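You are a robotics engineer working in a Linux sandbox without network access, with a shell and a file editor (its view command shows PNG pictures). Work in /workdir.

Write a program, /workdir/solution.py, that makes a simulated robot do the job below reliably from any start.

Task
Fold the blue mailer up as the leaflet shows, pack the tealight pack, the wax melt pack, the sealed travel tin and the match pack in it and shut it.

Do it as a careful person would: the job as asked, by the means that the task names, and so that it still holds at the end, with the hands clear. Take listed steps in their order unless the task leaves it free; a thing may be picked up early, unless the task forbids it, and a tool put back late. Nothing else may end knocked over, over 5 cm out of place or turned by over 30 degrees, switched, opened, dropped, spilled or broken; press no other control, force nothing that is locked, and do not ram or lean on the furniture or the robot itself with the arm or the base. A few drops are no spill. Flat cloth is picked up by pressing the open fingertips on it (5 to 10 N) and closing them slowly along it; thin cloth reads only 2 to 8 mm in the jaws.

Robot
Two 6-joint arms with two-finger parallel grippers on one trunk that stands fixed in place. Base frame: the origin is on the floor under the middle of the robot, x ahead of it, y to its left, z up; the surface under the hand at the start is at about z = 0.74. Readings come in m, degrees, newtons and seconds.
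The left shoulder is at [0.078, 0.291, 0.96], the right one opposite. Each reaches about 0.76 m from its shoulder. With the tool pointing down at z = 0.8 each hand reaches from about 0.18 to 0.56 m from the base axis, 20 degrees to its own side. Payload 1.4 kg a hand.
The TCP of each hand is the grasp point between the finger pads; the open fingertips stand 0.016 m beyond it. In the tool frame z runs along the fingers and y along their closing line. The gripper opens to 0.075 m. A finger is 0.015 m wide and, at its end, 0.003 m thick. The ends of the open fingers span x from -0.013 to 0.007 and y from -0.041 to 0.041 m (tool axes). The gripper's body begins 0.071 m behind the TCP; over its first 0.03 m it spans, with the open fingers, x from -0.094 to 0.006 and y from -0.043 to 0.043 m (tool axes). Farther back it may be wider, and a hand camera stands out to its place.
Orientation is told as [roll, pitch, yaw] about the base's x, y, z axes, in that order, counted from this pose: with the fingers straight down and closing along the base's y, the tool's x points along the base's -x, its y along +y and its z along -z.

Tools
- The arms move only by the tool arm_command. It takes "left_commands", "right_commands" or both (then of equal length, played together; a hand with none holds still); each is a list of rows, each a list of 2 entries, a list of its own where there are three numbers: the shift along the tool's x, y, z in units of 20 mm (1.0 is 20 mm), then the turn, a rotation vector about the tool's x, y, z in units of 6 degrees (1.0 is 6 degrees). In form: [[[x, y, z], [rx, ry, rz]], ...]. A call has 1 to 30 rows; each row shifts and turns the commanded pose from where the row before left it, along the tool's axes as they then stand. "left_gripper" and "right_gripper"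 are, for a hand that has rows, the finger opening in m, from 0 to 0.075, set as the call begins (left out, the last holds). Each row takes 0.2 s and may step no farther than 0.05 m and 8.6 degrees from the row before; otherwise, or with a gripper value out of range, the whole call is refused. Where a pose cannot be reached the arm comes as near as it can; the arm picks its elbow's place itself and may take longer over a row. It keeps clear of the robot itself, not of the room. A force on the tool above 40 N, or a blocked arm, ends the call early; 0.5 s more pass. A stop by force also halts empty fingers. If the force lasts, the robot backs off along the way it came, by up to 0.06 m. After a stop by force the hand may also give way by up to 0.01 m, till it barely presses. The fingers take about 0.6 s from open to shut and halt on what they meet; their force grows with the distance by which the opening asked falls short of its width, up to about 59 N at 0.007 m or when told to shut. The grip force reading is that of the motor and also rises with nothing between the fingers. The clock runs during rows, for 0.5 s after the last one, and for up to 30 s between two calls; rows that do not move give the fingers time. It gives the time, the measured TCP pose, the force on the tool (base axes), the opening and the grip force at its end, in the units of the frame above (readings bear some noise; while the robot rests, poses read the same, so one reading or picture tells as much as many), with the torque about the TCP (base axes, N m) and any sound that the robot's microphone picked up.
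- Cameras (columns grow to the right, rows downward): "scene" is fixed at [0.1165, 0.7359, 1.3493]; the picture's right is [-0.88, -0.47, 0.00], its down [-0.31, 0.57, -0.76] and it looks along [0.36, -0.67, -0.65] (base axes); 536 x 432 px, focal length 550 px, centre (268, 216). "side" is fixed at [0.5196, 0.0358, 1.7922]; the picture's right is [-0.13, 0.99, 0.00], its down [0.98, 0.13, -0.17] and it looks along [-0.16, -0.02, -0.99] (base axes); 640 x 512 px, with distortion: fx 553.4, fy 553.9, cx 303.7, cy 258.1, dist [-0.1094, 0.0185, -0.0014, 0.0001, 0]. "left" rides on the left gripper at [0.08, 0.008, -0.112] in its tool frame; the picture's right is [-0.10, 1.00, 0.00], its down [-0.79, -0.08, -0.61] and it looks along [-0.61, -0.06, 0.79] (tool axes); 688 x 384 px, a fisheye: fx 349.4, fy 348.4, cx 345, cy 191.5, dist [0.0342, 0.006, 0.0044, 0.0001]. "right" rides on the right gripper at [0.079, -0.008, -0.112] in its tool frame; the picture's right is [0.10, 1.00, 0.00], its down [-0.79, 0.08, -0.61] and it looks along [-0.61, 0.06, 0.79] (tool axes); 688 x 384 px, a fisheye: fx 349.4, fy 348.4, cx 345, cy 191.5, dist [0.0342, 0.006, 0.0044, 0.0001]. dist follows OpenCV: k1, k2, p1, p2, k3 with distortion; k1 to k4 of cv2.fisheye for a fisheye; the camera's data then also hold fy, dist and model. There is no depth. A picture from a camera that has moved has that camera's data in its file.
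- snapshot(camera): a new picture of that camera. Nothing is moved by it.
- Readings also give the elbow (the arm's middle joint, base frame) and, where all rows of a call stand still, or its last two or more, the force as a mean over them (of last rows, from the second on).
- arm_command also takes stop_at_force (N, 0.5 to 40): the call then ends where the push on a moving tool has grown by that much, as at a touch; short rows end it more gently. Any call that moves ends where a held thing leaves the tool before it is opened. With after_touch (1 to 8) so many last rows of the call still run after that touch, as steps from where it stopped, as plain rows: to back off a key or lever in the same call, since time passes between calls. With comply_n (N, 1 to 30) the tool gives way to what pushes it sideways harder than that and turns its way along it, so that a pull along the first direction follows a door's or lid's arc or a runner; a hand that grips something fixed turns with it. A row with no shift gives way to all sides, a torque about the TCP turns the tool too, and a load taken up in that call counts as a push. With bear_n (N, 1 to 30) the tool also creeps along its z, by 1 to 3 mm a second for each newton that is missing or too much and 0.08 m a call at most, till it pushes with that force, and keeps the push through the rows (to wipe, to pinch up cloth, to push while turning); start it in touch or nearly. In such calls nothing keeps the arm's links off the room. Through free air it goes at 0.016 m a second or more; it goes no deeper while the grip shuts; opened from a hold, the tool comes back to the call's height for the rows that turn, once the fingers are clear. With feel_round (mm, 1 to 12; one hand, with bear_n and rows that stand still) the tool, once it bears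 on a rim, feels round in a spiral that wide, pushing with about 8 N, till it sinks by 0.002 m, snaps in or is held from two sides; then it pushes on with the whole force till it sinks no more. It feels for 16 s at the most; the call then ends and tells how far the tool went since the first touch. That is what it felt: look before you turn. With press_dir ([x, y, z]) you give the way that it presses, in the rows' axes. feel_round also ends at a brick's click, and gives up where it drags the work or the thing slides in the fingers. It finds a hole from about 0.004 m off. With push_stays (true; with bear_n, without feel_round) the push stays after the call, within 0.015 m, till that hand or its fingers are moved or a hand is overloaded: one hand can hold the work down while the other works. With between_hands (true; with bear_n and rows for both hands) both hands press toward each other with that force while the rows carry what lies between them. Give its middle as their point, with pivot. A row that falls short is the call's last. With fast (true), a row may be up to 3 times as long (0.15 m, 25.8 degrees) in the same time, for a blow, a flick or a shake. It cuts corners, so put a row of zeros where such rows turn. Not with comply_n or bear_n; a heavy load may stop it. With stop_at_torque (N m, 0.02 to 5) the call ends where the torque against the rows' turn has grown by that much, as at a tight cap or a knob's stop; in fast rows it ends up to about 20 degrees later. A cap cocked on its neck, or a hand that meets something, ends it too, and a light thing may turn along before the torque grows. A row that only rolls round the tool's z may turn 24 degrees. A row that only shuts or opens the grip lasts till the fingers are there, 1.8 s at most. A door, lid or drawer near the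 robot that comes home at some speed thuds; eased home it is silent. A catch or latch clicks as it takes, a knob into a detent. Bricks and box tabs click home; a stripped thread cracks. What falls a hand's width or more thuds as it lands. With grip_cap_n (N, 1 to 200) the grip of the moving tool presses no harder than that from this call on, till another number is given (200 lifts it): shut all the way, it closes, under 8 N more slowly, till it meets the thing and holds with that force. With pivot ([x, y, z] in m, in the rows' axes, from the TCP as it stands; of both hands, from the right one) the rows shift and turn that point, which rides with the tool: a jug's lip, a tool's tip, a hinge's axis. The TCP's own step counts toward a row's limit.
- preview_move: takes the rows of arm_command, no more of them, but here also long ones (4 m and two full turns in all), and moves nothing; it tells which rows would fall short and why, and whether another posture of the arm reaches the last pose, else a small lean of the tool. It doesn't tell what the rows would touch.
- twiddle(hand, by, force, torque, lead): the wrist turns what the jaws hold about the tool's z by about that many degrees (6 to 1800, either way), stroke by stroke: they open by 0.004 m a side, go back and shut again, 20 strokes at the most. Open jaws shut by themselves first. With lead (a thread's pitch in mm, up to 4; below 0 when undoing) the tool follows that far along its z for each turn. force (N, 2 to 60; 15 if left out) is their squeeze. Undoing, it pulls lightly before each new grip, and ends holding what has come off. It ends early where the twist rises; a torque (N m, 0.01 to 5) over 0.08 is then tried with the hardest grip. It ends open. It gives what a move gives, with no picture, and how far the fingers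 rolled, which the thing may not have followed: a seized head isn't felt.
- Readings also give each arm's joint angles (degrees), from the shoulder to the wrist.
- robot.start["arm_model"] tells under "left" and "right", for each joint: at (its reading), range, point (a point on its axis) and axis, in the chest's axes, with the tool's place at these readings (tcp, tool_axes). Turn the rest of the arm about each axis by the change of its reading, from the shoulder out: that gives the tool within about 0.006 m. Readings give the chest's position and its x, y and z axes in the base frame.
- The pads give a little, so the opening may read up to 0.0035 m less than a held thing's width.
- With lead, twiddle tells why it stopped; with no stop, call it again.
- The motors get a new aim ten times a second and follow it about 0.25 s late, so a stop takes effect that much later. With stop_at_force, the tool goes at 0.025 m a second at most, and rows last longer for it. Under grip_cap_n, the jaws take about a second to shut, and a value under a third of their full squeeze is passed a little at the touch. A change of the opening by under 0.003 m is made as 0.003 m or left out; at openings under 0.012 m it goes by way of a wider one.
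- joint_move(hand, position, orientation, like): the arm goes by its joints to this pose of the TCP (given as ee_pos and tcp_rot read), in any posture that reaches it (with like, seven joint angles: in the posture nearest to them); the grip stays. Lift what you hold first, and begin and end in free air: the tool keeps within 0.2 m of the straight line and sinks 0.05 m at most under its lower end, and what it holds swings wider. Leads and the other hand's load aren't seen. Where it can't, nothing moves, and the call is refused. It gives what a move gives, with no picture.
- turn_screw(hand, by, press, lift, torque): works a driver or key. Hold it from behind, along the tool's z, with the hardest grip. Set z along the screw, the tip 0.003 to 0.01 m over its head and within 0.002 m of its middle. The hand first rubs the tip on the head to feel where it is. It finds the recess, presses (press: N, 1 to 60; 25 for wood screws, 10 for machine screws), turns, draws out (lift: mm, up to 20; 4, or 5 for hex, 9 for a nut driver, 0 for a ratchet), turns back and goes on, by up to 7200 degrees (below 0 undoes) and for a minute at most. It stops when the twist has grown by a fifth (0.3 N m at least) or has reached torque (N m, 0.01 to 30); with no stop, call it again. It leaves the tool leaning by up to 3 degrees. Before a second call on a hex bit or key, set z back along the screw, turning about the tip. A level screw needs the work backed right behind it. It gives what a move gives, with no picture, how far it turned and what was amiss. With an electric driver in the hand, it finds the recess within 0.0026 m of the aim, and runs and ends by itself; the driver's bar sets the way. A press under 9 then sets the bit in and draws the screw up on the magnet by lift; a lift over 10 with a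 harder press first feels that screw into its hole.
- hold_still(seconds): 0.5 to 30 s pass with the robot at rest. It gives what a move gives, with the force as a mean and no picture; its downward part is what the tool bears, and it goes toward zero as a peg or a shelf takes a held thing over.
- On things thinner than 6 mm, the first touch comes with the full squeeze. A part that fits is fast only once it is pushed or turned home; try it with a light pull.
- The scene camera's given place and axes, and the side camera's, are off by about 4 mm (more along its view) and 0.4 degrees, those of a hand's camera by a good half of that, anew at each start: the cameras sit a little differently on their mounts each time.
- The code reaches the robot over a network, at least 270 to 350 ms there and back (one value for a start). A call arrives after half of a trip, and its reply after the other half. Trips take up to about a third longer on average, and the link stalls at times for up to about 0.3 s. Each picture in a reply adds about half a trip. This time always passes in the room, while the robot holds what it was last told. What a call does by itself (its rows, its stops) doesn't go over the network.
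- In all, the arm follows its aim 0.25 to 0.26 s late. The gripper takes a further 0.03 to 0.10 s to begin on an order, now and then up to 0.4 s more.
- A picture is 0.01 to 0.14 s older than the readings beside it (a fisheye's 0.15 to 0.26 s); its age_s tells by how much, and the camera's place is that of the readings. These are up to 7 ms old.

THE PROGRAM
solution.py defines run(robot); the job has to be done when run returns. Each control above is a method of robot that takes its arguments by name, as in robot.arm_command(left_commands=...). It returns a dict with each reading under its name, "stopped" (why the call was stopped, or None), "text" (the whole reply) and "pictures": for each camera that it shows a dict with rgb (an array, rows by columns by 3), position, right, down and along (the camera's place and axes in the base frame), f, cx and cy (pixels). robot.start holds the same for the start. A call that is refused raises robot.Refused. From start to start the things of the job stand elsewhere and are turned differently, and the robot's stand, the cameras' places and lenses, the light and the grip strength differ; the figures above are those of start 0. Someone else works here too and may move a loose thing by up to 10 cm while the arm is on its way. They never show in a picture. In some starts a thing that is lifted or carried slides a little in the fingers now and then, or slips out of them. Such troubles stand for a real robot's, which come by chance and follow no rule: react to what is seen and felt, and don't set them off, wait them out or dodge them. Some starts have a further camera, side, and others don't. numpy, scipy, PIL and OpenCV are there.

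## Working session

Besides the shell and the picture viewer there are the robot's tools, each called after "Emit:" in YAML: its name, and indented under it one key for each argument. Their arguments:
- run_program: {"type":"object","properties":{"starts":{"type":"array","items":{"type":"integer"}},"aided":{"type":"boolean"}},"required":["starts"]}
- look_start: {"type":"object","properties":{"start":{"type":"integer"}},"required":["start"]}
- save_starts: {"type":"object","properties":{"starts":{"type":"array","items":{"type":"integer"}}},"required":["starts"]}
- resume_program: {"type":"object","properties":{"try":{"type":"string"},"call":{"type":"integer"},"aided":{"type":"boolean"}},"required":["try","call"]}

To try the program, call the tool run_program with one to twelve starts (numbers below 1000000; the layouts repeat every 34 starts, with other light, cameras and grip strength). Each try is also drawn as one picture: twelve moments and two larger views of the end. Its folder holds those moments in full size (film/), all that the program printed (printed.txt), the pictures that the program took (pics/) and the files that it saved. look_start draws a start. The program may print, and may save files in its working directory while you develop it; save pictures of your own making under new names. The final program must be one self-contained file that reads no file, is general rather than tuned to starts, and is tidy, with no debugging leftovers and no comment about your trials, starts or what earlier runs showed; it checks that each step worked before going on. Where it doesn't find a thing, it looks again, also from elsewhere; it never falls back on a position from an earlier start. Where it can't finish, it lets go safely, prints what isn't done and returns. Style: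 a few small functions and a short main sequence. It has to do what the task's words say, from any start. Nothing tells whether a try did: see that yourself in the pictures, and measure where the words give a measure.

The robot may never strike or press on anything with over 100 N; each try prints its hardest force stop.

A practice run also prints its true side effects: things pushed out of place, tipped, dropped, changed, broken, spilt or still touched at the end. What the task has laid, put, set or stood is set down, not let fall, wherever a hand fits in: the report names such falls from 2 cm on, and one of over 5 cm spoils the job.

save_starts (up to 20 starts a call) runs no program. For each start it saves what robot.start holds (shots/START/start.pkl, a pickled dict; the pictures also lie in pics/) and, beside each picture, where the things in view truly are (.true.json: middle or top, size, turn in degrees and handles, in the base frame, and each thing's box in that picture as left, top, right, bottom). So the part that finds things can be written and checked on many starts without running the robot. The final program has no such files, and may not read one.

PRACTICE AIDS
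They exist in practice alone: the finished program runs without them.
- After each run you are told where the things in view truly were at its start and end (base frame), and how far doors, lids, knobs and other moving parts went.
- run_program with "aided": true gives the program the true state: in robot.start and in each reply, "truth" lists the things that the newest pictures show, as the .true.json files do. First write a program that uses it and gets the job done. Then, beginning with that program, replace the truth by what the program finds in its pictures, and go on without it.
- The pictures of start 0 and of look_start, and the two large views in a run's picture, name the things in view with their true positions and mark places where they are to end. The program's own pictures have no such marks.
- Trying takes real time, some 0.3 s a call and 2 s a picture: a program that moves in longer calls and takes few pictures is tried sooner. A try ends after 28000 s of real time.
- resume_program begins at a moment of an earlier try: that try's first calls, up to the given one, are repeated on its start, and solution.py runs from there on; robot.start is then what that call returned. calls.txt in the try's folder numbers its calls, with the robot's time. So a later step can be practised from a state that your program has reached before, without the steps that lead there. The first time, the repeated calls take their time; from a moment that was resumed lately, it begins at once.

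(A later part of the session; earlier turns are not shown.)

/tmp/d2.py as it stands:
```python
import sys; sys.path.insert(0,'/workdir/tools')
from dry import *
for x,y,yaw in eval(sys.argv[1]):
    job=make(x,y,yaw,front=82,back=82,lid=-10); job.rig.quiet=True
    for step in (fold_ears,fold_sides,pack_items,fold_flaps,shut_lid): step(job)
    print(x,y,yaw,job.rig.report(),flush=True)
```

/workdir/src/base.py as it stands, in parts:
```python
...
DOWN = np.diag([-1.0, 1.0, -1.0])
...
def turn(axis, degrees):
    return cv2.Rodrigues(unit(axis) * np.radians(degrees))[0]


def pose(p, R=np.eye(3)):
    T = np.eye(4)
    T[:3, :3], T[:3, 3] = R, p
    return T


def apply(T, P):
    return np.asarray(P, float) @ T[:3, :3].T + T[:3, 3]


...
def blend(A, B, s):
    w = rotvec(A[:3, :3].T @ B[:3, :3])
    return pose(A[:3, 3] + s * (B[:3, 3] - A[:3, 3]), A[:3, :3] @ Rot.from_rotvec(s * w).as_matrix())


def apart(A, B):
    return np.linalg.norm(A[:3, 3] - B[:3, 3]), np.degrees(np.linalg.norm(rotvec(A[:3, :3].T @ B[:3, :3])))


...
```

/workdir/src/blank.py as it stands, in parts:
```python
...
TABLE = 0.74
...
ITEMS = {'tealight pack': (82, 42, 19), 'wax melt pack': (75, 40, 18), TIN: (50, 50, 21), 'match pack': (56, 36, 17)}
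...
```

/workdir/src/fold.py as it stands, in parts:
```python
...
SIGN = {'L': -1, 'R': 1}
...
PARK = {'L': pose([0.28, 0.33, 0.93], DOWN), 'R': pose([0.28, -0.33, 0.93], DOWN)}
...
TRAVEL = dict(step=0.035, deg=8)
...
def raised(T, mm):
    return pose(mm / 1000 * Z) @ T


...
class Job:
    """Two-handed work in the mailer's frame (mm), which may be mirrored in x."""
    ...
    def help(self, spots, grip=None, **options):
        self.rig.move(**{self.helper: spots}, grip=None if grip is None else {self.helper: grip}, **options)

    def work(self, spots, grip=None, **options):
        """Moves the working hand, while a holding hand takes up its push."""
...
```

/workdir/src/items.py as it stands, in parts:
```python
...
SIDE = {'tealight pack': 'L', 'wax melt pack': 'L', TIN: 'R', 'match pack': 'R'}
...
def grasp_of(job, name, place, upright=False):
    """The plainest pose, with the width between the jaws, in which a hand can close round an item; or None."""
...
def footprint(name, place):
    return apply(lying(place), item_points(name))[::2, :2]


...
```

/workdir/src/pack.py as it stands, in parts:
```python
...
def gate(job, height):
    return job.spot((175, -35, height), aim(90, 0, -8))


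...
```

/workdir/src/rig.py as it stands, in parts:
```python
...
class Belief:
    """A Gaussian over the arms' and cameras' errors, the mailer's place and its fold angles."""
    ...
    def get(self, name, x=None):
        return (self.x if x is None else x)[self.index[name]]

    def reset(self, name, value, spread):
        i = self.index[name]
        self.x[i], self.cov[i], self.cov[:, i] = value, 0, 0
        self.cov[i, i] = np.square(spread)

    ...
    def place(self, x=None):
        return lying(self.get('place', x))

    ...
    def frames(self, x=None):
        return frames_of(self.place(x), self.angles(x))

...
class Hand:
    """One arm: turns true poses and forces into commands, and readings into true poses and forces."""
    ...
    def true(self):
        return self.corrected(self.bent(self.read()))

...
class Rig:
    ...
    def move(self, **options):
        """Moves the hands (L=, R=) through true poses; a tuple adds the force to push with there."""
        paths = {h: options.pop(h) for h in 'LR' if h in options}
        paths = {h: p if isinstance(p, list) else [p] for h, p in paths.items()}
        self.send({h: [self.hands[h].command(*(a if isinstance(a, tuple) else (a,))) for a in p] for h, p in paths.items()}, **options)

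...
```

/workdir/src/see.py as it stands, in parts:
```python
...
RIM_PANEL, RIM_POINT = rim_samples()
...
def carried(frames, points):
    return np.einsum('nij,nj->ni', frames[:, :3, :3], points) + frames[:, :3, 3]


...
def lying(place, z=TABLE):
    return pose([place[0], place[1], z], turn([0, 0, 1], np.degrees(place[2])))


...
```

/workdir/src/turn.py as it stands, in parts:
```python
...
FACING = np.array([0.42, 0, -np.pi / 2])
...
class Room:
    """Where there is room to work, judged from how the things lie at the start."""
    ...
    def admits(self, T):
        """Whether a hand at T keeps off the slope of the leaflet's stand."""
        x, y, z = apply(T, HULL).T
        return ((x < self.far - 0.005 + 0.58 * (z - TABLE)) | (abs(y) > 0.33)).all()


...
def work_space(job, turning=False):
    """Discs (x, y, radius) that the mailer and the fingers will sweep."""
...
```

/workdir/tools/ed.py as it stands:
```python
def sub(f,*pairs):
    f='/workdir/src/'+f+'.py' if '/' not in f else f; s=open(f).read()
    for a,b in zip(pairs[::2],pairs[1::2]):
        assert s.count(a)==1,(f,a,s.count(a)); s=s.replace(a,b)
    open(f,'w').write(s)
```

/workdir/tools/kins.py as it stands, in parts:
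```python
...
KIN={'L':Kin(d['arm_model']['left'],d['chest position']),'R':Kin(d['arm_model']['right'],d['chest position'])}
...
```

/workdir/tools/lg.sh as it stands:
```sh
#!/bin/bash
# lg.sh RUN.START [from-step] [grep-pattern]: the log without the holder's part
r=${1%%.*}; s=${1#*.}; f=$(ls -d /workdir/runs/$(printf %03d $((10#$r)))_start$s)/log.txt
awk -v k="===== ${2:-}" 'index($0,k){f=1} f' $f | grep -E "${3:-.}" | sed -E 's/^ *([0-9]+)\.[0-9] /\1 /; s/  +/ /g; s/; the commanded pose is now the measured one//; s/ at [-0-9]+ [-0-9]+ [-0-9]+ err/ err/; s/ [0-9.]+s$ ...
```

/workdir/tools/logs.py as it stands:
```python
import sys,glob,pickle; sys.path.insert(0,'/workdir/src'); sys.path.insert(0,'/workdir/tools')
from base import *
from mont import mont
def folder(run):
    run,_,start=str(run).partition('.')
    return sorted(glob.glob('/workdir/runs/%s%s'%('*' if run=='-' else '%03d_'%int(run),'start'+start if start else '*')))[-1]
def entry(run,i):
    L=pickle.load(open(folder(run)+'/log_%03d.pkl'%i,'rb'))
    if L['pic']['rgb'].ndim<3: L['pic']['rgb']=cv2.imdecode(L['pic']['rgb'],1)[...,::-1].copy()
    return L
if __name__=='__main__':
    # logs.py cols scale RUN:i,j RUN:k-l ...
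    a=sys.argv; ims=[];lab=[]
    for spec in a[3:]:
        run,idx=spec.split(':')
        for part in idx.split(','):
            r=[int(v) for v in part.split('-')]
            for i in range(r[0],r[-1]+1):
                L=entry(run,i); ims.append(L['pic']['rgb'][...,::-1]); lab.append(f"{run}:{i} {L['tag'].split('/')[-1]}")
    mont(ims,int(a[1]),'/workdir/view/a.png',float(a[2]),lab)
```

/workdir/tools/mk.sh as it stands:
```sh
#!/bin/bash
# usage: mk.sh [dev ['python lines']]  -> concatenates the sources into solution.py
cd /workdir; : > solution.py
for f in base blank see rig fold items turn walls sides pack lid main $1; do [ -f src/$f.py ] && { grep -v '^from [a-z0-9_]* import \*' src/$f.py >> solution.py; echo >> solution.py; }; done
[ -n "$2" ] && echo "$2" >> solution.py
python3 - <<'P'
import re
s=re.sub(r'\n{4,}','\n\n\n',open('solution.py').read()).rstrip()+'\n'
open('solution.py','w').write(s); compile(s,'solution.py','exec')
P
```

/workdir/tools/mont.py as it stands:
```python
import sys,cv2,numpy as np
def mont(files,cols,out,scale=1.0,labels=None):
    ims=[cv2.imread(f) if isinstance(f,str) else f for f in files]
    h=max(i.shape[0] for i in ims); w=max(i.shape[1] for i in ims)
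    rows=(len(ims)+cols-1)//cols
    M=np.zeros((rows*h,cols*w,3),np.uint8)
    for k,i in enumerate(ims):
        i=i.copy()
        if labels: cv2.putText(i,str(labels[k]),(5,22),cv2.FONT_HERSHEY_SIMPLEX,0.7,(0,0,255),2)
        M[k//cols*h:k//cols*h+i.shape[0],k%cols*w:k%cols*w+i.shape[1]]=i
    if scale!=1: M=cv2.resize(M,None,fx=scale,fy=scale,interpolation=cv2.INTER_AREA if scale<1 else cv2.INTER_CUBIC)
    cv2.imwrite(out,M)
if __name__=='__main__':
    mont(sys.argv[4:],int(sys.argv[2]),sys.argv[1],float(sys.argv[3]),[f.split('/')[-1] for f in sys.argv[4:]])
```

```bash
cd /workdir; tools/lg.sh 57.3; python3 /tmp/plan.py | cut -d'|' -f1 | paste - - | cut -c1-220
```

```text
501 c300 ===== pack_items
504 c301 pack_items | R -332 -147 176 e -2 1 2 F 0.0 -0.0 -1.3 w40.2
506 c302 come_over | L 314 42 76 e 3 2 3 F 0.2 -0.3 -0.6 w75.0
506 c303 #1 ITEM come_over | tealig 477 312 -29 err -10 11 0
509 c304 pick | L 316 38 7 e -0 1 3 F 0.3 -0.3 -0.8 w68.0
513 c305 pick | L 318 38 4 e 2 2 0 F -0.0 -0.5 0.3 w41.0
516 c306 pack_item | L 178 -38 81 e 3 -3 -4 F 0.1 -1.0 2.4 w41.0
519 c307 lower_into_mailer | L 19 -8 88 e 2 -0 3 F 0.3 -0.4 -0.4 w41.0
519 c309 #3 LOOK lower_into_mailer n104 ag0.97 err -6 8 -0 front=91(90) back=90(89) outerL=90(90) topL=80(80) innerL=99(99) fearL=90(90) bearL=90(90) topR=80(80)
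522 c310 lower_into_mailer | L 17 -9 37 e -0 -2 3 F 0.6 -1.1 -0.1 w41.0
523 c311 lower_into_mailer | L 32 -17 29 e 1 2 -1 F 0.3 -1.2 0.9 w41.0
525 c312 set_down | L 31 -17 15 e 0 2 7 F 0.4 -0.5 -3.9 w41.0
525 c313 #4 PEEK err -11 6 -2 lid=-3(-6) innerR=99(99) fearR=90(90)
528 c314 set_down | L 31 -17 16 e 0 2 8 F 0.3 -0.5 -2.0 w49.9
528 c315 #5 PEEK err -11 6 -3
531 c316 lower_into_mailer | L 34 -10 84 e 3 -2 -1 F 0.0 -0.3 0.4 w49.9
535 c319 pack_item | L 181 -35 83 e 6 0 -2 F -0.3 -1.0 1.6 w74.9
536 c320 pack_items | R -335 -142 177 e -2 1 2 F 0.1 -0.1 -1.6 w40.2
538 c321 come_over | L 295 170 71 e 3 2 3 F -0.0 -1.5 -0.1 w74.9
538 c322 #7 ITEM come_over | wax me 630 267 131 err -3 8 -0
541 c323 pick | L 281 191 10 e 5 5 6 F 0.1 -1.5 -0.4 w65.9
545 c324 pick | L 278 187 4 e 3 0 0 F 0.1 -0.6 0.2 w39.0
550 c325 put_aside | L 217 101 35 e 5 -1 1 F 0.2 -0.9 0.5 w39.0
552 c326 set_down | L 216 97 4 e 4 -4 0 F 0.2 0.1 -2.3 w39.0
552 c327 #8 PEEK err -12 7 -3
554 c328 set_down | L 216 99 2 e 4 -2 -2 F -0.1 -1.1 1.2 w48.2
554 c329 #9 PEEK err -12 7 -3
556 c330 put_aside | L 192 85 63 e 5 -1 -5 F -0.1 -1.3 1.9 w48.2
558 c332 #10 ITEM put_aside | wax me 540 207 57 err -8 10 0
559 c333 pack_items | R -335 -142 177 e -2 2 2 F 0.1 -0.1 -1.7 w40.2
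561 c334 come_over | L 217 98 73 e 5 1 -0 F -0.1 -1.3 0.6 w75.0
561 c335 #11 ITEM come_over | wax me 541 207 57 err -7 10 0
563 c336 pick | L 216 99 9 e 3 2 5 F -0.3 -0.1 -1.3 w65.9
568 c337 pick | L 215 99 4 e 2 1 0 F 0.1 -0.7 0.2 w39.0
574 c338 pack_item | L 181 -37 80 e 6 -2 -5 F -0.5 -1.8 3.1 w39.0
576 c339 lower_into_mailer | L 23 13 88 e 4 0 3 F 0.6 -1.2 -0.1 w39.0
576 c341 #13 LOOK lower_into_mailer n71 ag0.90 err -37 7 -9 lid=-3(6) bearR=90(90)
576 c342 !! lower_into_mailer heard: thud
582 c342 lower_into_mailer | L 22 14 34 e 3 1 0 F 1.4 -0.6 1.0 w39.0
584 c343 lower_into_mailer | L 38 30 28 e 5 -1 -5 F 0.9 -0.9 2.2 w39.0
586 c344 set_down | L 38 29 12 e 5 -2 1 F 0.3 -0.0 -2.3 w39.0
586 c345 #14 PEEK err 130 41 79 TILT104
588 c346 set_down | L 37 30 10 e 4 -1 -1 F 0.8 -0.6 1.0 w48.2
588 c347 #15 PEEK err 130 42 79 TILT104
591 c348 lower_into_mailer | L 37 13 81 e 4 1 -4 F 1.4 -1.2 2.2 w48.2
595 c351 pack_item | L 179 -33 82 e 4 2 -3 F 0.2 -0.9 2.2 w75.0
598 c352 pack_items | L -414 133 172 e -6 2 -3 F 0.4 -0.9 2.9 w75.0
599 c353 come_over | R 235 -14 77 e 1 -4 3 F -0.0 0.2 -1.1 w75.0
599 c354 #17 ITEM come_over | sealed 408 -310 28 err -5 4 29
602 c355 pick | R 235 -7 7 e 5 1 3 F 0.1 0.1 -1.4 w75.0
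606 c356 pick | R 234 -9 5 e 3 -1 2 F -0.2 0.2 -0.7 w49.0
611 c357 pack_item | R 179 -39 82 e 4 -4 -3 F -1.0 -0.1 2.1 w49.0
613 c358 lower_into_mailer | R 31 -10 86 e 1 -2 1 F 0.2 0.1 -0.3 w49.0
613 c360 FAILED the mailer does not look as it should
613 c363 #22 PEEK failed err 130 42 79 TILT104 front=91(?) back=90(?) lid=-3(?) tuck=3(?) outerL=90(?) topL=80(?) innerL=99(?) fearL=90(?) bearL=90(?) outerR=90(?) topR=8
 0 far0.61 mat>0.47,-0.31 sea>0.55,-0.27 	 1 far0.63 wax>0.49,0.36 sea>0.43,-0.30 mat>0.33,-0.30 
 2 far0.61 mat:lean9 wax>0.49,0.30 tea>0.29,0.30 	 3 far0.75 mat:lean0 wax:lean24 tea>0.49,0.30 
 4 far0.72 sea>0.57,-0.27 	 5 far0.74 mat>0.43,-0.33 
 6 far0.60 mat>0.47,-0.30 sea>0.55,-0.27 	 7 far0.72 wax:lean36 sea>0.44,-0.30 mat:lean45 
 8 far0.60 tea>0.35,0.34 	 9 far0.69 sea:lean36 tea:lean12 tea>0.40,0.33 
10 far0.71 tea>0.53,0.30 !!wax NOSPOT 	11 far0.64 mat:lean0 tea>0.43,0.30 wax>0.31,0.30 
12 far0.70 mat:lean12 tea:lean12 wax:lean12 !!wax NOSPOT 	13 far0.67 
14 far0.66 sea:lean12 tea>0.43,0.31 mat>0.43,-0.32 wax:lean45 	15 far0.63 tea:lean12 sea>0.49,-0.30 mat>0.31,-0.30 
16 far0.56 wax>0.43,0.32 mat>0.43,-0.30 tea>0.31,0.32 sea:lean24 	17 far0.68 wax:lean0 tea:lean0 mat>0.42,-0.30 sea>0.52,-0.30 
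18 far0.55 wax>0.43,0.33 mat>0.43,-0.30 sea>0.53,-0.30 	19 far0.69 sea>0.42,-0.30 mat:lean0 
20 far0.67 sea:lean24 tea:lean12 wax>0.30,0.30 	21 far0.66 mat>0.47,-0.31 
22 far0.69 mat:lean36 	23 far0.66 mat>0.43,-0.33 
24 far0.66 wax:lean12 sea>0.49,-0.30 mat:lean12 mat>0.29,-0.30 	25 far0.75 tea:lean12 mat>0.48,-0.30 sea:lean24 
26 far0.71 mat:lean12 wax:lean26 wax>0.49,0.30 !!tea NOSPOT 	27 far0.76 sea:lean12 mat:lean0 mat>0.43,-0.34 tea>0.49,0.30 wax:lean45 
28 far0.73 mat>0.43,-0.30 sea>0.33,-0.30 	29 far0.61 tea:lean12 wax>0.43,0.33 sea>0.47,-0.29 
30 far0.59 sea>0.47,-0.30 mat>0.55,-0.28 	31 far0.64 tea>0.43,0.30 mat:lean12 wax>0.31,0.30 
32 far0.72 wax:lean36 sea:lean24 mat:lean24 mat>0.47,-0.30 	33 far0.68 wax>0.46,0.31 sea>0.42,-0.34 tea>0.30,0.31 
```

View /workdir/runs/057_start3/film.png

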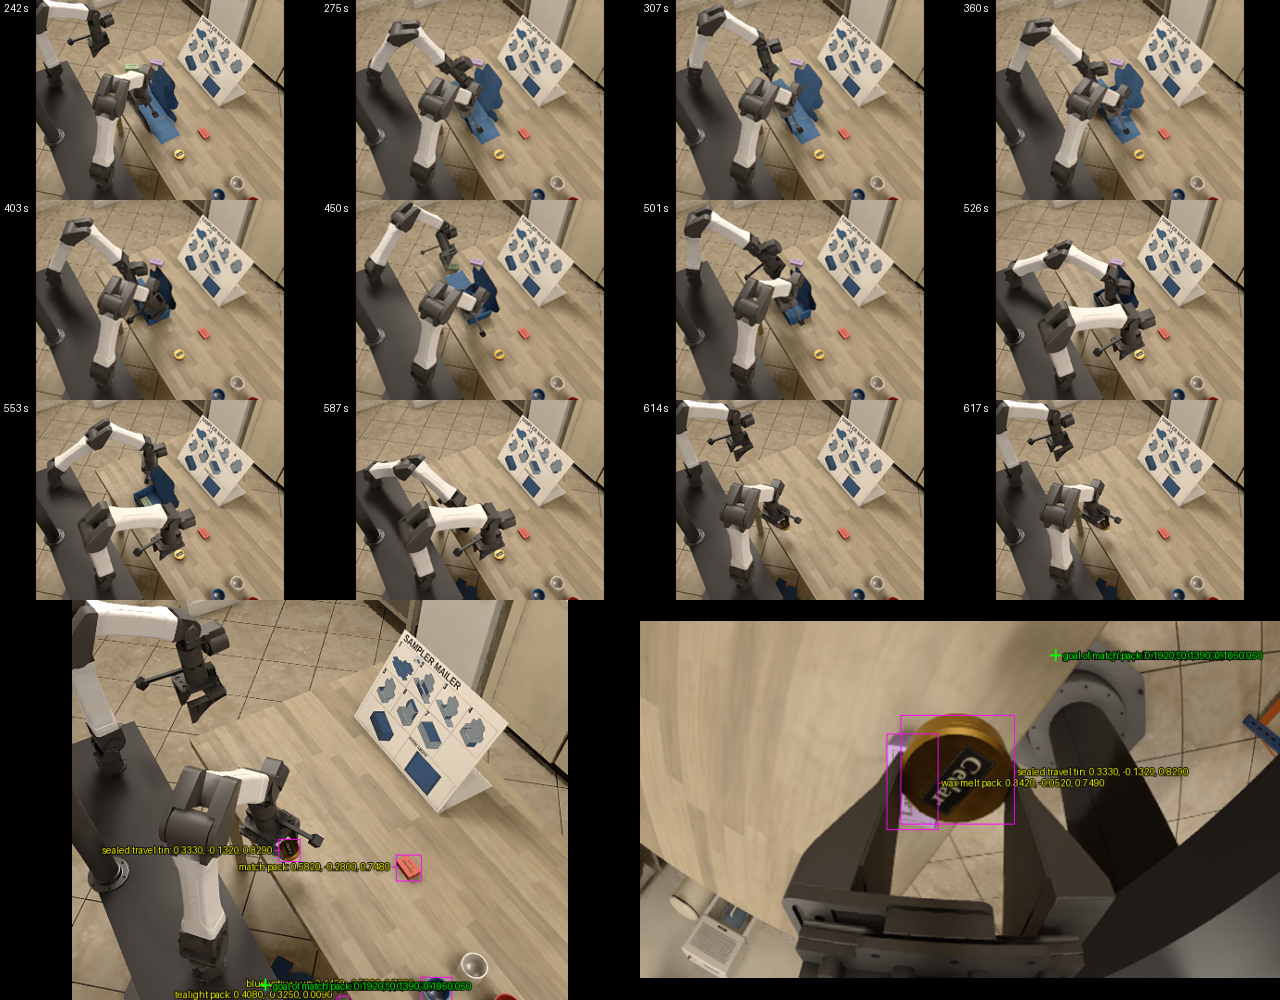

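```bash
cd /workdir; python3 tools/logs.py 3 0.62 57.3:1,2,4,6,10,11,12,13,14
```

```text
(no output)
```

View /workdir/view/a.png

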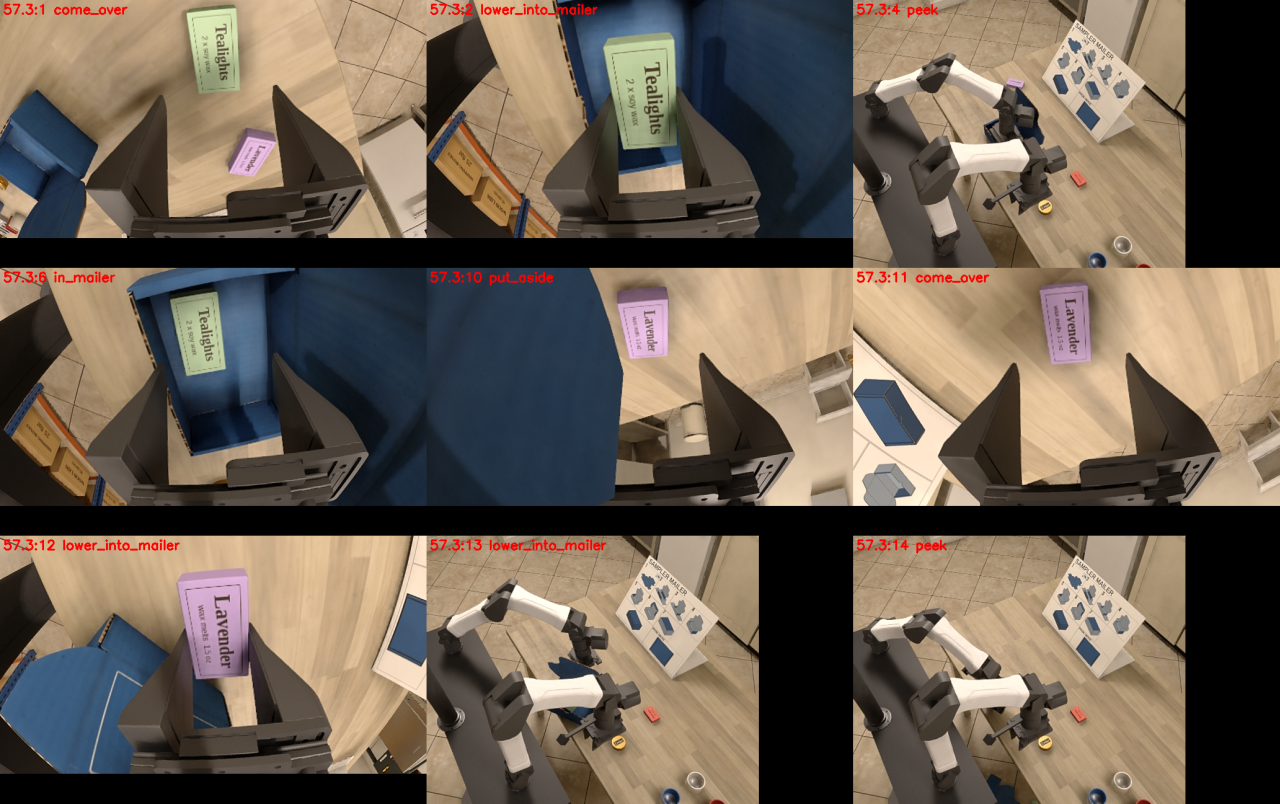

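```bash
cd /workdir; grep -n "RIM_\|def carried\|def frames_of\|def lying\|def item_points\|def cover\|^def \|^[A-Z_]* = " src/see.py | cut -c1-170; sed -n '/^def rim/,/^def /p;/^def carried/,/^def /p;/^def frames_of/,/^def /p' src/see.py | head -60
```

```text
4:SLOTS = [[(sx * 84, sy * 18.5), (sx * 84, sy * 43.5), (sx * 89, sy * 43.5), (sx * 89, sy * 18.5)][::sx * sy] for sx in (-1, 1) for sy in (-1, 1)]
7:def edge_samples(spacing=4.0):
19:def rim_samples():
27:def panel_masks():
36:RIM_PANEL, RIM_POINT = rim_samples()
37:COMPASS = np.array([f(np.arange(24) * np.pi / 12) for f in (np.cos, np.sin)])
38:MASKS = panel_masks()
41:def cast(frames, origin, rays):
53:def frames_of(M, angles):
57:def carried(frames, points):
61:def camera_pose(pic):
65:def posed(pic, C):
69:def sample(image, uv):
74:def blueness(rgb):
79:def find_edges(pic, frames, reach):
117:def edge_misfit(pic, frames, e):
121:def twist(x):
125:def find_tip(pic, guess):
140:def tints(rgb):
150:def card_map(pic):
161:def cover(pic, shown, frames):
164:    uv = np.int32(np.clip((project(pic, carried(frames[RIM_PANEL], RIM_POINT)) - 1) / 3, -900, 900) * 16)
165:    for outline in np.split(uv, np.flatnonzero(np.diff(RIM_PANEL)) + 1):
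170:def climb(score, start, steps, halvings=3):
185:def on_table(pic, uv, z=TABLE):
191:def find_mailer(pics, angles):
199:    centre = carried(shape[RIM_PANEL], RIM_POINT).mean(0) * (1, 1, 0)
210:def item_mask(rgb, name):
222:def item_points(name):
231:def lying(place, z=TABLE):
235:def lightness(pic, name, T):
243:def find_item(pic, name, known=None, floor=TABLE):
def rim_samples():
    """The corners of every panel, and enough points between them to follow a fisheye's bend."""
    rows = np.array([[k, *(a + (b - a) * s) / 1000, CARD / 2] for k, panel in enumerate(PANELS.values())
                     for a, b in zip(np.array(panel[3], float), np.roll(panel[3], -1, 0))
                     for s in np.linspace(0, 1, 1 + int(np.linalg.norm(b - a) / 25), endpoint=False)])
    return rows[:, 0].astype(int), rows[:, 1:]


def panel_masks():
def frames_of(M, angles):
    return np.array([M @ T for T in panel_poses(angles).values()])


def carried(frames, points):
def carried(frames, points):
    return np.einsum('nij,nj->ni', frames[:, :3, :3], points) + frames[:, :3, 3]


def camera_pose(pic):
```

```bash
cd /workdir; cat > /tmp/e.py <<'E'
import sys; sys.path.insert(0,'/workdir/tools')
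from ed import sub
sub('fold',"TRAVEL = dict(step=0.035, deg=8)\n","""TRAVEL = dict(step=0.035, deg=8)
HAND_BOXES = np.array([((-28, -45, -4), (8, 45, 17)), ((-50, -53, -28), (8, 53, -4)), ((-72, -60, -50), (8, 60, -28)),
                       ((-94, -66, -200), (8, 66, -50)), ((0, -20, -138), (102, 20, -105))]) / 1000
""",
"""    def park(self):
        self.rig.move(**PARK, **TRAVEL)
""","""    def clearances(self, poses):
        \"\"\"How far an open hand keeps from the standing parts of the mailer, at each of the poses.\"\"\"
        rim = carried(self.belief.frames()[RIM_PANEL], RIM_POINT)
        points = np.vstack([rim, (rim + [rim[RIM_PANEL == k].mean(0) for k in RIM_PANEL]) / 2])
        points = points[points[:, 2] > TABLE + 0.015]
        local = np.array([apply(np.linalg.inv(T), points) for T in poses])[:, :, None]
        return np.linalg.norm(local - np.clip(local, HAND_BOXES[:, 0], HAND_BOXES[:, 1]), axis=3).min((1, 2), initial=1.0)

    def way_round(self, side, T):
        \"\"\"A hand's way to T through free air, which swings out to its own side where the mailer stands in between.\"\"\"
        def wide(A):
            return pose(-SIGN[side] * max(0, 0.28 + SIGN[side] * A[1, 3]) * Y) @ A

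        def cost(way):
            poses = [blend(A, B, s) for A, B in zip([start] + way, way) for s in np.linspace(0, 1, 2 + int(apart(A, B)[0] / 0.015))]
            return np.sum(np.maximum(0, 0.04 - self.clearances(poses)) ** 2) + 2e-4 * len(way)
        start = self.rig.hands[side].true()
        return min(([T], [wide(start), T], [wide(T), T], [wide(start), wide(T), T]), key=cost)

    def fly(self, goals, grip=None):
        self.rig.move(**{side: self.way_round(side, T) for side, T in goals.items()}, grip=grip and dict.fromkeys(goals, grip), **TRAVEL)

    def park(self, sides='LR'):
        self.fly({side: PARK[side] for side in sides})
""")
sub('items',"job.rig.move(**{s: pose([x, -SIGN[s] * y, 0.93], turn(Y, pitch) @ DOWN) for s in sides}, grip={s: 75 for s in sides}, **TRAVEL)",
"""goals = {s: pose([x, -SIGN[s] * y, 0.93], turn(Y, pitch) @ DOWN) for s in sides}
        if job.clearances(goals.values()).min() < 0.025:
            continue
        job.fly(goals, 75)""",
"""        if job.room.admits(T) and all(job.rig.hands[side].reaches(pose(-back * R[:, 2]) @ T) for back in (0, 0.07)):
""","""        way = T, T @ pose(-0.07 * Z)
        if job.room.admits(T) and all(map(job.rig.hands[side].reaches, way)) and job.clearances(way).min() > margin:
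""","def grasp_of(job, name, place, upright=False):","def grasp_of(job, name, place, upright=False, margin=0.005):",
"job.rig.move(**{side: grasp[0] @ pose(-0.07 * Z)}, grip={side: 75}, **TRAVEL)","job.fly({side: grasp[0] @ pose(-0.07 * Z)}, 75)",
"grasp_of(job, name, spot, True):","grasp_of(job, name, spot, True, 0.03):",
"""hand.reaches(raised(T, 30))), start)
    job.rig.move(**{side: [raised(start, 30), raised(goal, 30)]}, step=0.02, deg=7)
""","""hand.reaches(raised(T, 40))), start)
    job.rig.move(**{side: raised(start, 40)})
    job.fly({side: raised(goal, 40)})
""","job.rig.move(**{SIDE[name]: PARK[SIDE[name]]}, **TRAVEL)","job.park(SIDE[name])")
sub('pack',"""    job.work([raised(job.rig.hands[job.worker].true(), 30), gate(job, 35), gate(job, 85)], step=0.025, deg=7)
""","""    job.work([raised(job.rig.hands[job.worker].true(), 40)])
    job.fly({job.worker: gate(job, 45)[0]})
    job.work([gate(job, 85)])
""","job.help([PARK[job.helper]], **TRAVEL)","job.park(job.helper)",
"""                    job.packed.add(name)
""","""                    job.packed.add(name)
                    job.items[name] = job.belief.get('place')
""")
sub('walls',"job.rig.move(**{job.worker: PARK[job.worker]}, **TRAVEL)","job.park(job.worker)")
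E
python3 /tmp/e.py; cat > /tmp/plot.py <<'E'
import sys,json,glob; sys.path.insert(0,'/workdir/src'); sys.path.insert(0,'/workdir/tools')
from model import *
from turn import *
class H:
    def __init__(s,h): s.kin=KIN[h]
    reaches=Hand.reaches
class R_: pass
ims=[]
for s in eval(sys.argv[1]):
    T={}
    for f in glob.glob(f'shots/{s}/pics/*.true.json'):
        for t in json.load(open(f))['things']: T[t['name']]=t
    pl=lambda t:np.array([*t['centre'][:2],np.radians(t['yaw'])])
    rig=R_(); rig.belief=Belief(); rig.hands={h:H(h) for h in 'LR'}; job=Job(rig); rig.belief.reset('place',pl(T['blue mailer']),0.01)
    job.items={n:pl(T[n]) for n in ITEMS}; job.room=Room(rig.belief.get('place'),job.items); busy=work_space(job,True)
    im=np.full((360,560,3),255,np.uint8); uv=lambda p:(int(280-p[1]*600),int(360-(p[0]-0.17)*600))
    for x,y,r in busy: cv2.circle(im,uv((x,y)),int(r*600),(210,210,210),-1)
    for p in apply(job.belief.place(),RIM_POINT): cv2.circle(im,uv(p),1,(200,100,0),-1)
    for p in apply(lying(job.room.sideways),RIM_POINT): cv2.circle(im,uv(p),1,(0,150,0),-1)
    for n in ITEMS:
        for p in footprint(n,job.items[n]): cv2.circle(im,uv(p),1,(0,0,200),-1)
    r=job.room; cv2.rectangle(im,uv((r.near,r.left)),uv((r.far,r.right)),(0,0,0)); ims.append(im)
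mont(ims,3,'/workdir/view/a.png',0.8)
E
python3 /tmp/plot.py "[10,12,26]"
```

```text
(no output)
```

View /workdir/view/a.png

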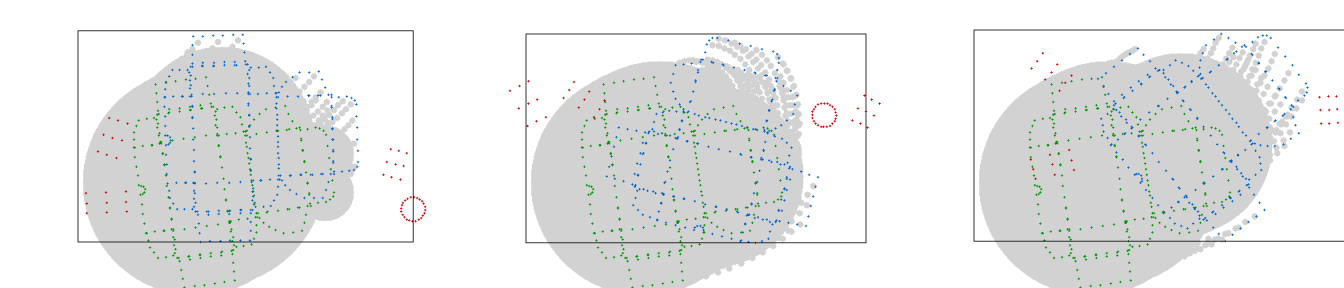

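```bash
cd /workdir; cat > /tmp/e.py <<'E'
import sys; sys.path.insert(0,'/workdir/tools')
from ed import sub
sub('turn',"""        discs += [(*(room.sideways + s * (FACING - room.sideways))[:2], 0.235) for s in (0, 0.3, 0.6)]
""","""        swing = np.linspace(room.sideways, NEARER, 10)
        discs += [(*apply(lying(place), (x, y, 0))[:2], 0.04) for place in swing for x in (-0.195, 0.195) for y in (-0.04, 0.04)]
""","FACING = np.array([0.42, 0, -np.pi / 2])","NEARER, FACING = np.array([0.392, 0, -np.pi / 2]), np.array([0.42, 0, -np.pi / 2])")
sub('walls',"FACING - 0.028 * X","NEARER")
E
python3 /tmp/e.py; python3 /tmp/plan.py | cut -d'|' -f1 | grep -E '!!|^(10|12|26)' ; python3 /tmp/d2.py "[(0.392,0,-90),(0.402,0,-91)]"; tools/mk.sh dev 'DEV.resume="056"'
```

```text
10 far0.71 tea>0.41,0.30 wax>0.51,0.28 
12 far0.70 mat:lean12 tea:lean12 wax:lean12 wax>0.43,0.30 
26 far0.71 mat:lean12 wax:lean26 wax>0.43,0.30 tea>0.31,0.30 
0.392 0 -90 pick:76.stand=0 pack_item:39.stand=7
0.402 0 -91 pick:76.stand=0 pack_item:39.stand=7
```

Emit:
resume_program:
  try: "056_start3"
  call: 300
  aided: true

```text
start 3: the program ran to its end; ended at 856 s after 214 calls; force stops 0; side effects: none; picture: runs/058_start3/film.png
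truly, at the start (base frame, m): blue mailer middle [0.454, -0.006, 0.741], turned -91.0 degrees; tealight pack middle [0.342, 0.173, 0.749], turned 23.0 degrees; blue mailer inside top [0.458, -0.006, 0.743], turned -91.0 degrees; wax melt pack middle [0.633, 0.259, 0.749], turned -49.0 degrees; sealed travel tin middle [0.413, -0.314, 0.75], turned -1.0 degrees; match pack middle [0.582, -0.28, 0.748], turned 88.0 degrees; blue mailer left front ear middle [0.369, 0.111, 0.741], turned to -0.0 degrees (shut 90.0, open 0.0); blue mailer front wall middle [0.367, -0.005, 0.741], turned to 0.0 degrees (shut 90.0, open 0.0); blue mailer left outer wall middle [0.456, 0.117, 0.741], turned to -0.0 degrees (shut 90.0, open 0.0); blue mailer left wall top middle [0.457, 0.149, 0.741], turned to 0.0 degrees (shut 90.0, open 0.0); blue mailer left inner wall middle [0.457, 0.181, 0.741], turned to 0.0 degrees (shut 90.0, open 0.0); blue mailer left back ear middle [0.543, 0.109, 0.741], turned to 0.0 degrees (shut 90.0, open 0.0); blue mailer right front ear middle [0.366, -0.121, 0.741], turned to -0.0 degrees (shut 90.0, open 0.0); blue votive cup middle [0.44, -0.56, 0.766], turned -90.0 degrees; blue mailer back wall middle [0.543, -0.007, 0.741], turned to -0.0 degrees (shut 90.0, open 0.0); blue mailer right outer wall middle [0.453, -0.128, 0.741], turned to -0.0 degrees (shut 90.0, open 0.0)
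truly, at the end (base frame, m): blue mailer middle [0.454, -0.012, 0.741], turned -89.0 degrees; blue mailer right wall top middle [0.455, -0.102, 0.8], turned to 80.2 degrees (shut 90.0, open 0.0); blue votive cup middle [0.44, -0.56, 0.766], turned -90.0 degrees; blue mailer left wall top middle [0.453, 0.078, 0.8], turned to 80.4 degrees (shut 90.0, open 0.0); blue mailer right outer wall middle [0.455, -0.106, 0.771], turned to 89.6 degrees (shut 90.0, open 0.0); blue mailer right inner wall middle [0.455, -0.099, 0.772], turned to 99.0 degrees (shut 90.0, open 0.0); blue mailer right lid wing middle [0.455, -0.093, 0.776], turned to 92.1 degrees (shut 90.0, open 0.0); blue mailer left outer wall middle [0.453, 0.081, 0.771], turned to 89.6 degrees (shut 90.0, open 0.0); blue mailer left inner wall middle [0.453, 0.074, 0.772], turned to 98.8 degrees (shut 90.0, open 0.0); white votive cup middle [0.54, -0.56, 0.766], turned -90.0 degrees; blue mailer front wall middle [0.395, -0.013, 0.77], turned to 89.1 degrees (shut 90.0, open 0.0); blue mailer tuck flap middle [0.398, -0.013, 0.769], turned to 88.5 degrees (shut 90.0, open 0.0); blue mailer lid middle [0.454, -0.012, 0.797], turned to 91.0 degrees (shut 90.0, open 0.0); green votive cup middle [0.44, -0.66, 0.766], turned -90.0 degrees; blue mailer back wall middle [0.512, -0.011, 0.771], turned to 91.3 degrees (shut 90.0, open 0.0); red votive cup middle [0.54, -0.66, 0.766], turned -90.0 degrees
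truly, parts that move: blue mailer left front ear turns from 90 (shut) to 0 (open) degrees: -0 at the start, -0 to 89.5 on the way, 89.5 at the end; blue mailer front wall turns from 90 (shut) to 0 (open) degrees: 0 at the start, 0 to 89.9 on the way, 89.1 at the end; blue mailer left outer wall turns from 90 (shut) to 0 (open) degrees: -0 at the start, -0 to 89.6 on the way, 89.6 at the end; blue mailer left wall top turns from 90 (shut) to 0 (open) degrees: 0 at the start, 0 to 80.4 on the way, 80.4 at the end; blue mailer left inner wall turns from 90 (shut) to 0 (open) degrees: 0 at the start, 0 to 98.8 on the way, 98.8 at the end; blue mailer left back ear turns from 90 (shut) to 0 (open) degrees: 0 at the start, 0 to 89.5 on the way, 89.5 at the end; blue mailer right front ear turns from 90 (shut) to 0 (open) degrees: -0 at the start, -0 to 89.5 on the way, 89.5 at the end; blue mailer back wall turns from 90 (shut) to 0 (open) degrees: -0 at the start, -0 to 91.3 on the way, 91.3 at the end
resumed before pack_items clock 501.1 501.1 ee off 0.0002
END 850.7 at 447 -7 271 err -7 5 0 front=92(89) back=90(91) lid=86(91) tuck=90(88) outerL=90(90) topL=80(80) innerL=99(99) fearL=90(?) bearL=90(?) wingL=90(?) outerR=89(90) topR=79(80) innerR=99(99) fearR=90(?) bearR=90(?) wingR=90(92)
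```

```bash
cd /workdir; tools/lg.sh 58.3 "" "LOOK|PEEK|ITEM|!!|FAIL|set_down|====|felt"
```

```text
501 c300 ===== pack_items
507 c303 #1 ITEM come_over | tealig 477 310 -29 err -10 9 -0
522 c311 #3 LOOK lower_into_mailer n106 ag0.97 err -6 8 -0 front=91(90) back=90(89) outerL=90(90) topL=80(80) innerL=99(99) fearL=90(90) bearL=90(90) topR=80(80)
529 c314 set_down | L 32 -17 15 e 1 2 7 F 0.2 -0.2 -4.2 w41.0
531 c315 set_down | L 32 -17 14 e 1 2 7 F 0.2 -0.4 -1.5 w49.9
541 c322 #5 ITEM come_over | wax me 628 270 131 err -5 11 -0
554 c327 set_down | L 309 -27 8 e 2 -5 0 F 0.6 1.4 -4.5 w39.0
556 c328 set_down | L 309 -22 9 e 2 -0 1 F 0.5 -0.1 -0.9 w48.0
559 c331 #6 ITEM put_aside | wax me 421 307 -0 err -7 11 -0
563 c334 #7 ITEM come_over | wax me 418 306 -0 err -10 10 -0
579 c342 #9 LOOK lower_into_mailer n112 ag0.99 err -5 8 0 lid=-3(-5)
585 c345 set_down | L 36 30 15 e 3 -1 4 F 0.5 -0.2 -3.0 w39.0
587 c346 set_down | L 36 30 15 e 3 -1 4 F 0.3 -0.3 -0.6 w48.2
598 c353 #11 ITEM come_over | sealed 408 -310 43 err -5 4 44
613 c361 #13 LOOK lower_into_mailer n205 ag0.95 err -7 6 1 outerR=90(90) innerR=99(99) bearR=90(90)
620 c364 set_down | R 46 -17 11 e 2 1 4 F 0.1 -0.1 -3.3 w49.0
622 c365 set_down | R 47 -18 8 e 3 -0 0 F -0.2 -0.3 0.2 w57.9
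631 c372 #15 ITEM come_over | match 576 -277 89 err -6 3 1
633 c374 #16 ITEM come_over | match 576 -275 89 err -6 5 1
647 c379 set_down | R 312 -25 6 e 4 -2 1 F 0.1 0.5 -3.3 w35.0
649 c380 set_down | R 312 -23 6 e 4 -0 1 F -0.1 0.5 -1.0 w44.0
652 c383 #17 ITEM put_aside | match 423 -317 1 err -6 3 1
655 c386 #18 ITEM come_over | match 422 -318 1 err -7 2 1
671 c394 #20 LOOK lower_into_mailer n198 ag0.73 err -6 5 0
679 c397 set_down | R 45 34 17 e 3 1 7 F 0.5 0.1 -3.7 w35.0
680 c398 set_down | R 46 34 17 e 4 1 6 F 0.2 0.2 -1.3 w44.0
690 c406 #24 LOOK pack_items n351 ag0.88 err -7 5 -0
690 c406 ===== fold_flaps
695 c410 #27 LOOK clamp_lid n282 ag0.85 err -7 5 -0
707 c417 #30 LOOK swing n288 ag0.90 err -8 5 -1 lid=1(1)
713 c419 felt tuck 0>11.4 T3.3
715 c420 felt tuck 15>16.3 T2.0
716 c421 felt tuck 30>15.9 T1.9
717 c422 felt tuck 36>20.2 T2.5
718 c423 felt tuck 40>24.1 T3.1
719 c424 felt tuck 44>25.3 T3.6
720 c425 felt tuck 45>28.6 T3.8
721 c426 felt tuck 49>27.4 T4.2
722 c427 felt tuck 47>28.6 T4.7
723 c428 felt tuck 49>31.6 T5.0
724 c429 felt tuck 52>35.9 T5.1
725 c430 felt tuck 56>40.3 T5.2
727 c431 felt tuck 60>50.9 T5.4
728 c432 felt tuck 71>65.1 T5.8
729 c433 felt tuck 85>87.2 T6.3
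730 c434 felt tuck 100>113.6 T5.7
735 c439 #33 LOOK release n270 ag0.92 err -7 6 -0 tuck=54(58)
738 c443 #36 LOOK swing n444 ag0.94 err -8 5 -0 tuck=54(58)
744 c445 felt wing 5>13.1 T0.2
746 c446 felt wing 25>13.5 T-0.8
747 c447 felt wing 39>17.6 T-1.1
748 c448 felt wing 43>17.7 T-0.3
749 c449 felt wing 43>22.0 T0.3
750 c450 felt wing 47>22.7 T1.6
751 c451 felt wing 48>29.8 T2.2
752 c452 felt wing 55>40.9 T2.4
753 c453 felt wing 66>54.3 T3.0
755 c454 felt wing 79>73.1 T4.0
756 c455 felt wing 98>99.6 T4.8
758 c456 felt wing 118>123.0 T4.9
759 c457 felt wing 130>134.4 T5.6
765 c463 #39 LOOK release n344 ag0.95 err -8 5 0 tuck=54(58) wingR=90(92)
781 c473 #42 LOOK swing n389 ag0.77 err -7 6 1 tuck=54(53)
788 c475 felt wing 5>14.6 T1.8
789 c476 felt wing 25>18.1 T1.6
791 c477 felt wing 43>31.2 T1.9
792 c478 felt wing 56>47.5 T2.3
793 c479 felt wing 72>68.8 T2.7
794 c480 felt wing 92>89.9 T3.4
796 c481 felt wing 112>111.6 T3.9
797 c482 felt wing 130>131.5 T4.7
803 c488 #45 LOOK release n363 ag0.75 err -6 6 0 wingL=92(93)
814 c491 ===== shut_lid
816 c495 #48 LOOK shut_lid n259 ag0.83 err -6 5 -1
830 c501 !! shut_lid stopped in row 3 (left hand): the held thing left the tool
850 c510 #52 LOOK shut_lid n595 ag0.97 err -7 5 0 lid=86(91) tuck=90(88)
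850 c513 #55 PEEK end err -7 5 0 front=92(89) back=90(91) lid=86(91) tuck=90(88) outerL=90(90) topL=80(80) innerL=99(99) fearL=90(?) bearL=90(?) wingL=90(?) outerR=89(90)
```

View /workdir/runs/058_start3/film.png

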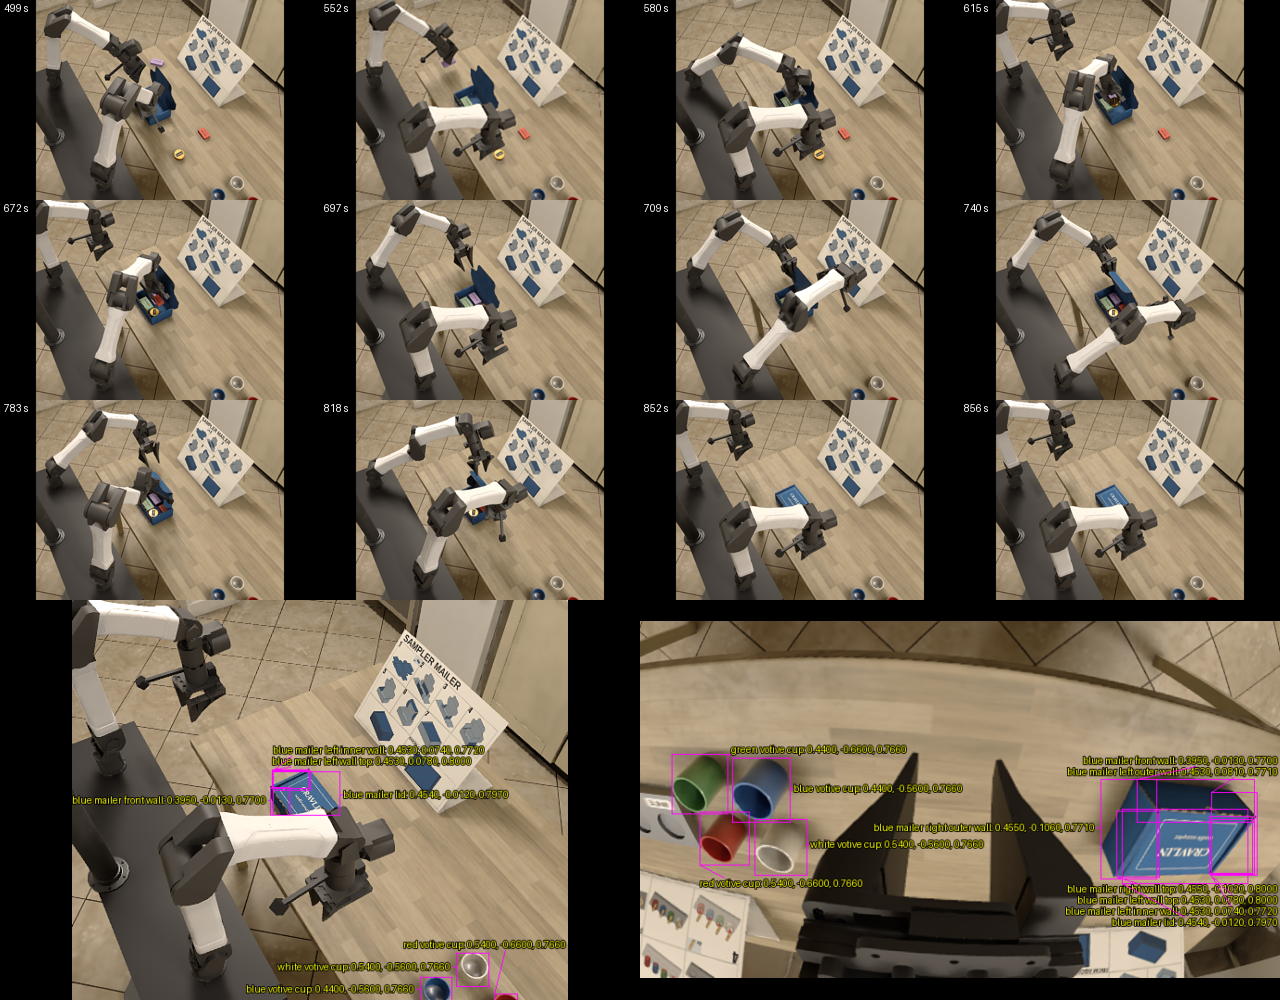

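```bash
cd /workdir; cp -r src old/src_058
python3 tools/cards.py 2>&1 | head -5; head -20 tools/cards.py
```

```text
Traceback (most recent call last):
  File "/workdir/tools/cards.py", line 16, in <module>
    mont(ims,int(a[1]),'/workdir/view/a.png',float(a[2]),lab)
                 ~^^^
IndexError: list index out of range
# cards.py cols scale RUN:i-j  -> pictures with the card map and the believed outline (state of the NEXT log entry if any)
import sys; sys.path.insert(0,'/workdir/tools'); sys.path.insert(0,'/workdir/src')
from logs import *
from rig import *
a=sys.argv; ims=[];lab=[]
for spec in a[3:]:
    run,idx=spec.split(':')
    for part in idx.split(','):
        r=[int(v) for v in part.split('-')]
        for i in range(r[0],r[-1]+1):
            L=entry(run,i); p=L['pic']; m=cv2.resize(card_map(p),p['rgb'].shape[1::-1],interpolation=cv2.INTER_NEAREST)
            im=p['rgb'].copy(); im[m>0.5]=im[m>0.5]//2+(0,0,127); im[m<-0.5]=im[m<-0.5]//2+(127,60,0)
            B=Belief(); B.x=L['x']; F=B.frames()[RIM_PANEL]; uv=project(p,np.einsum('nij,nj->ni',F[:,:3,:3],RIM_POINT)+F[:,:3,3])
            for o in np.split(np.int32(np.clip(uv,-2000,2000)),np.flatnonzero(np.diff(RIM_PANEL))+1): cv2.polylines(im,[o],True,(0,255,0),1)
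            ims.append(im[...,::-1]); lab.append(f"{run}:{i} {L['tag'].split('/')[-1]}")
mont(ims,int(a[1]),'/workdir/view/a.png',float(a[2]),lab)
```

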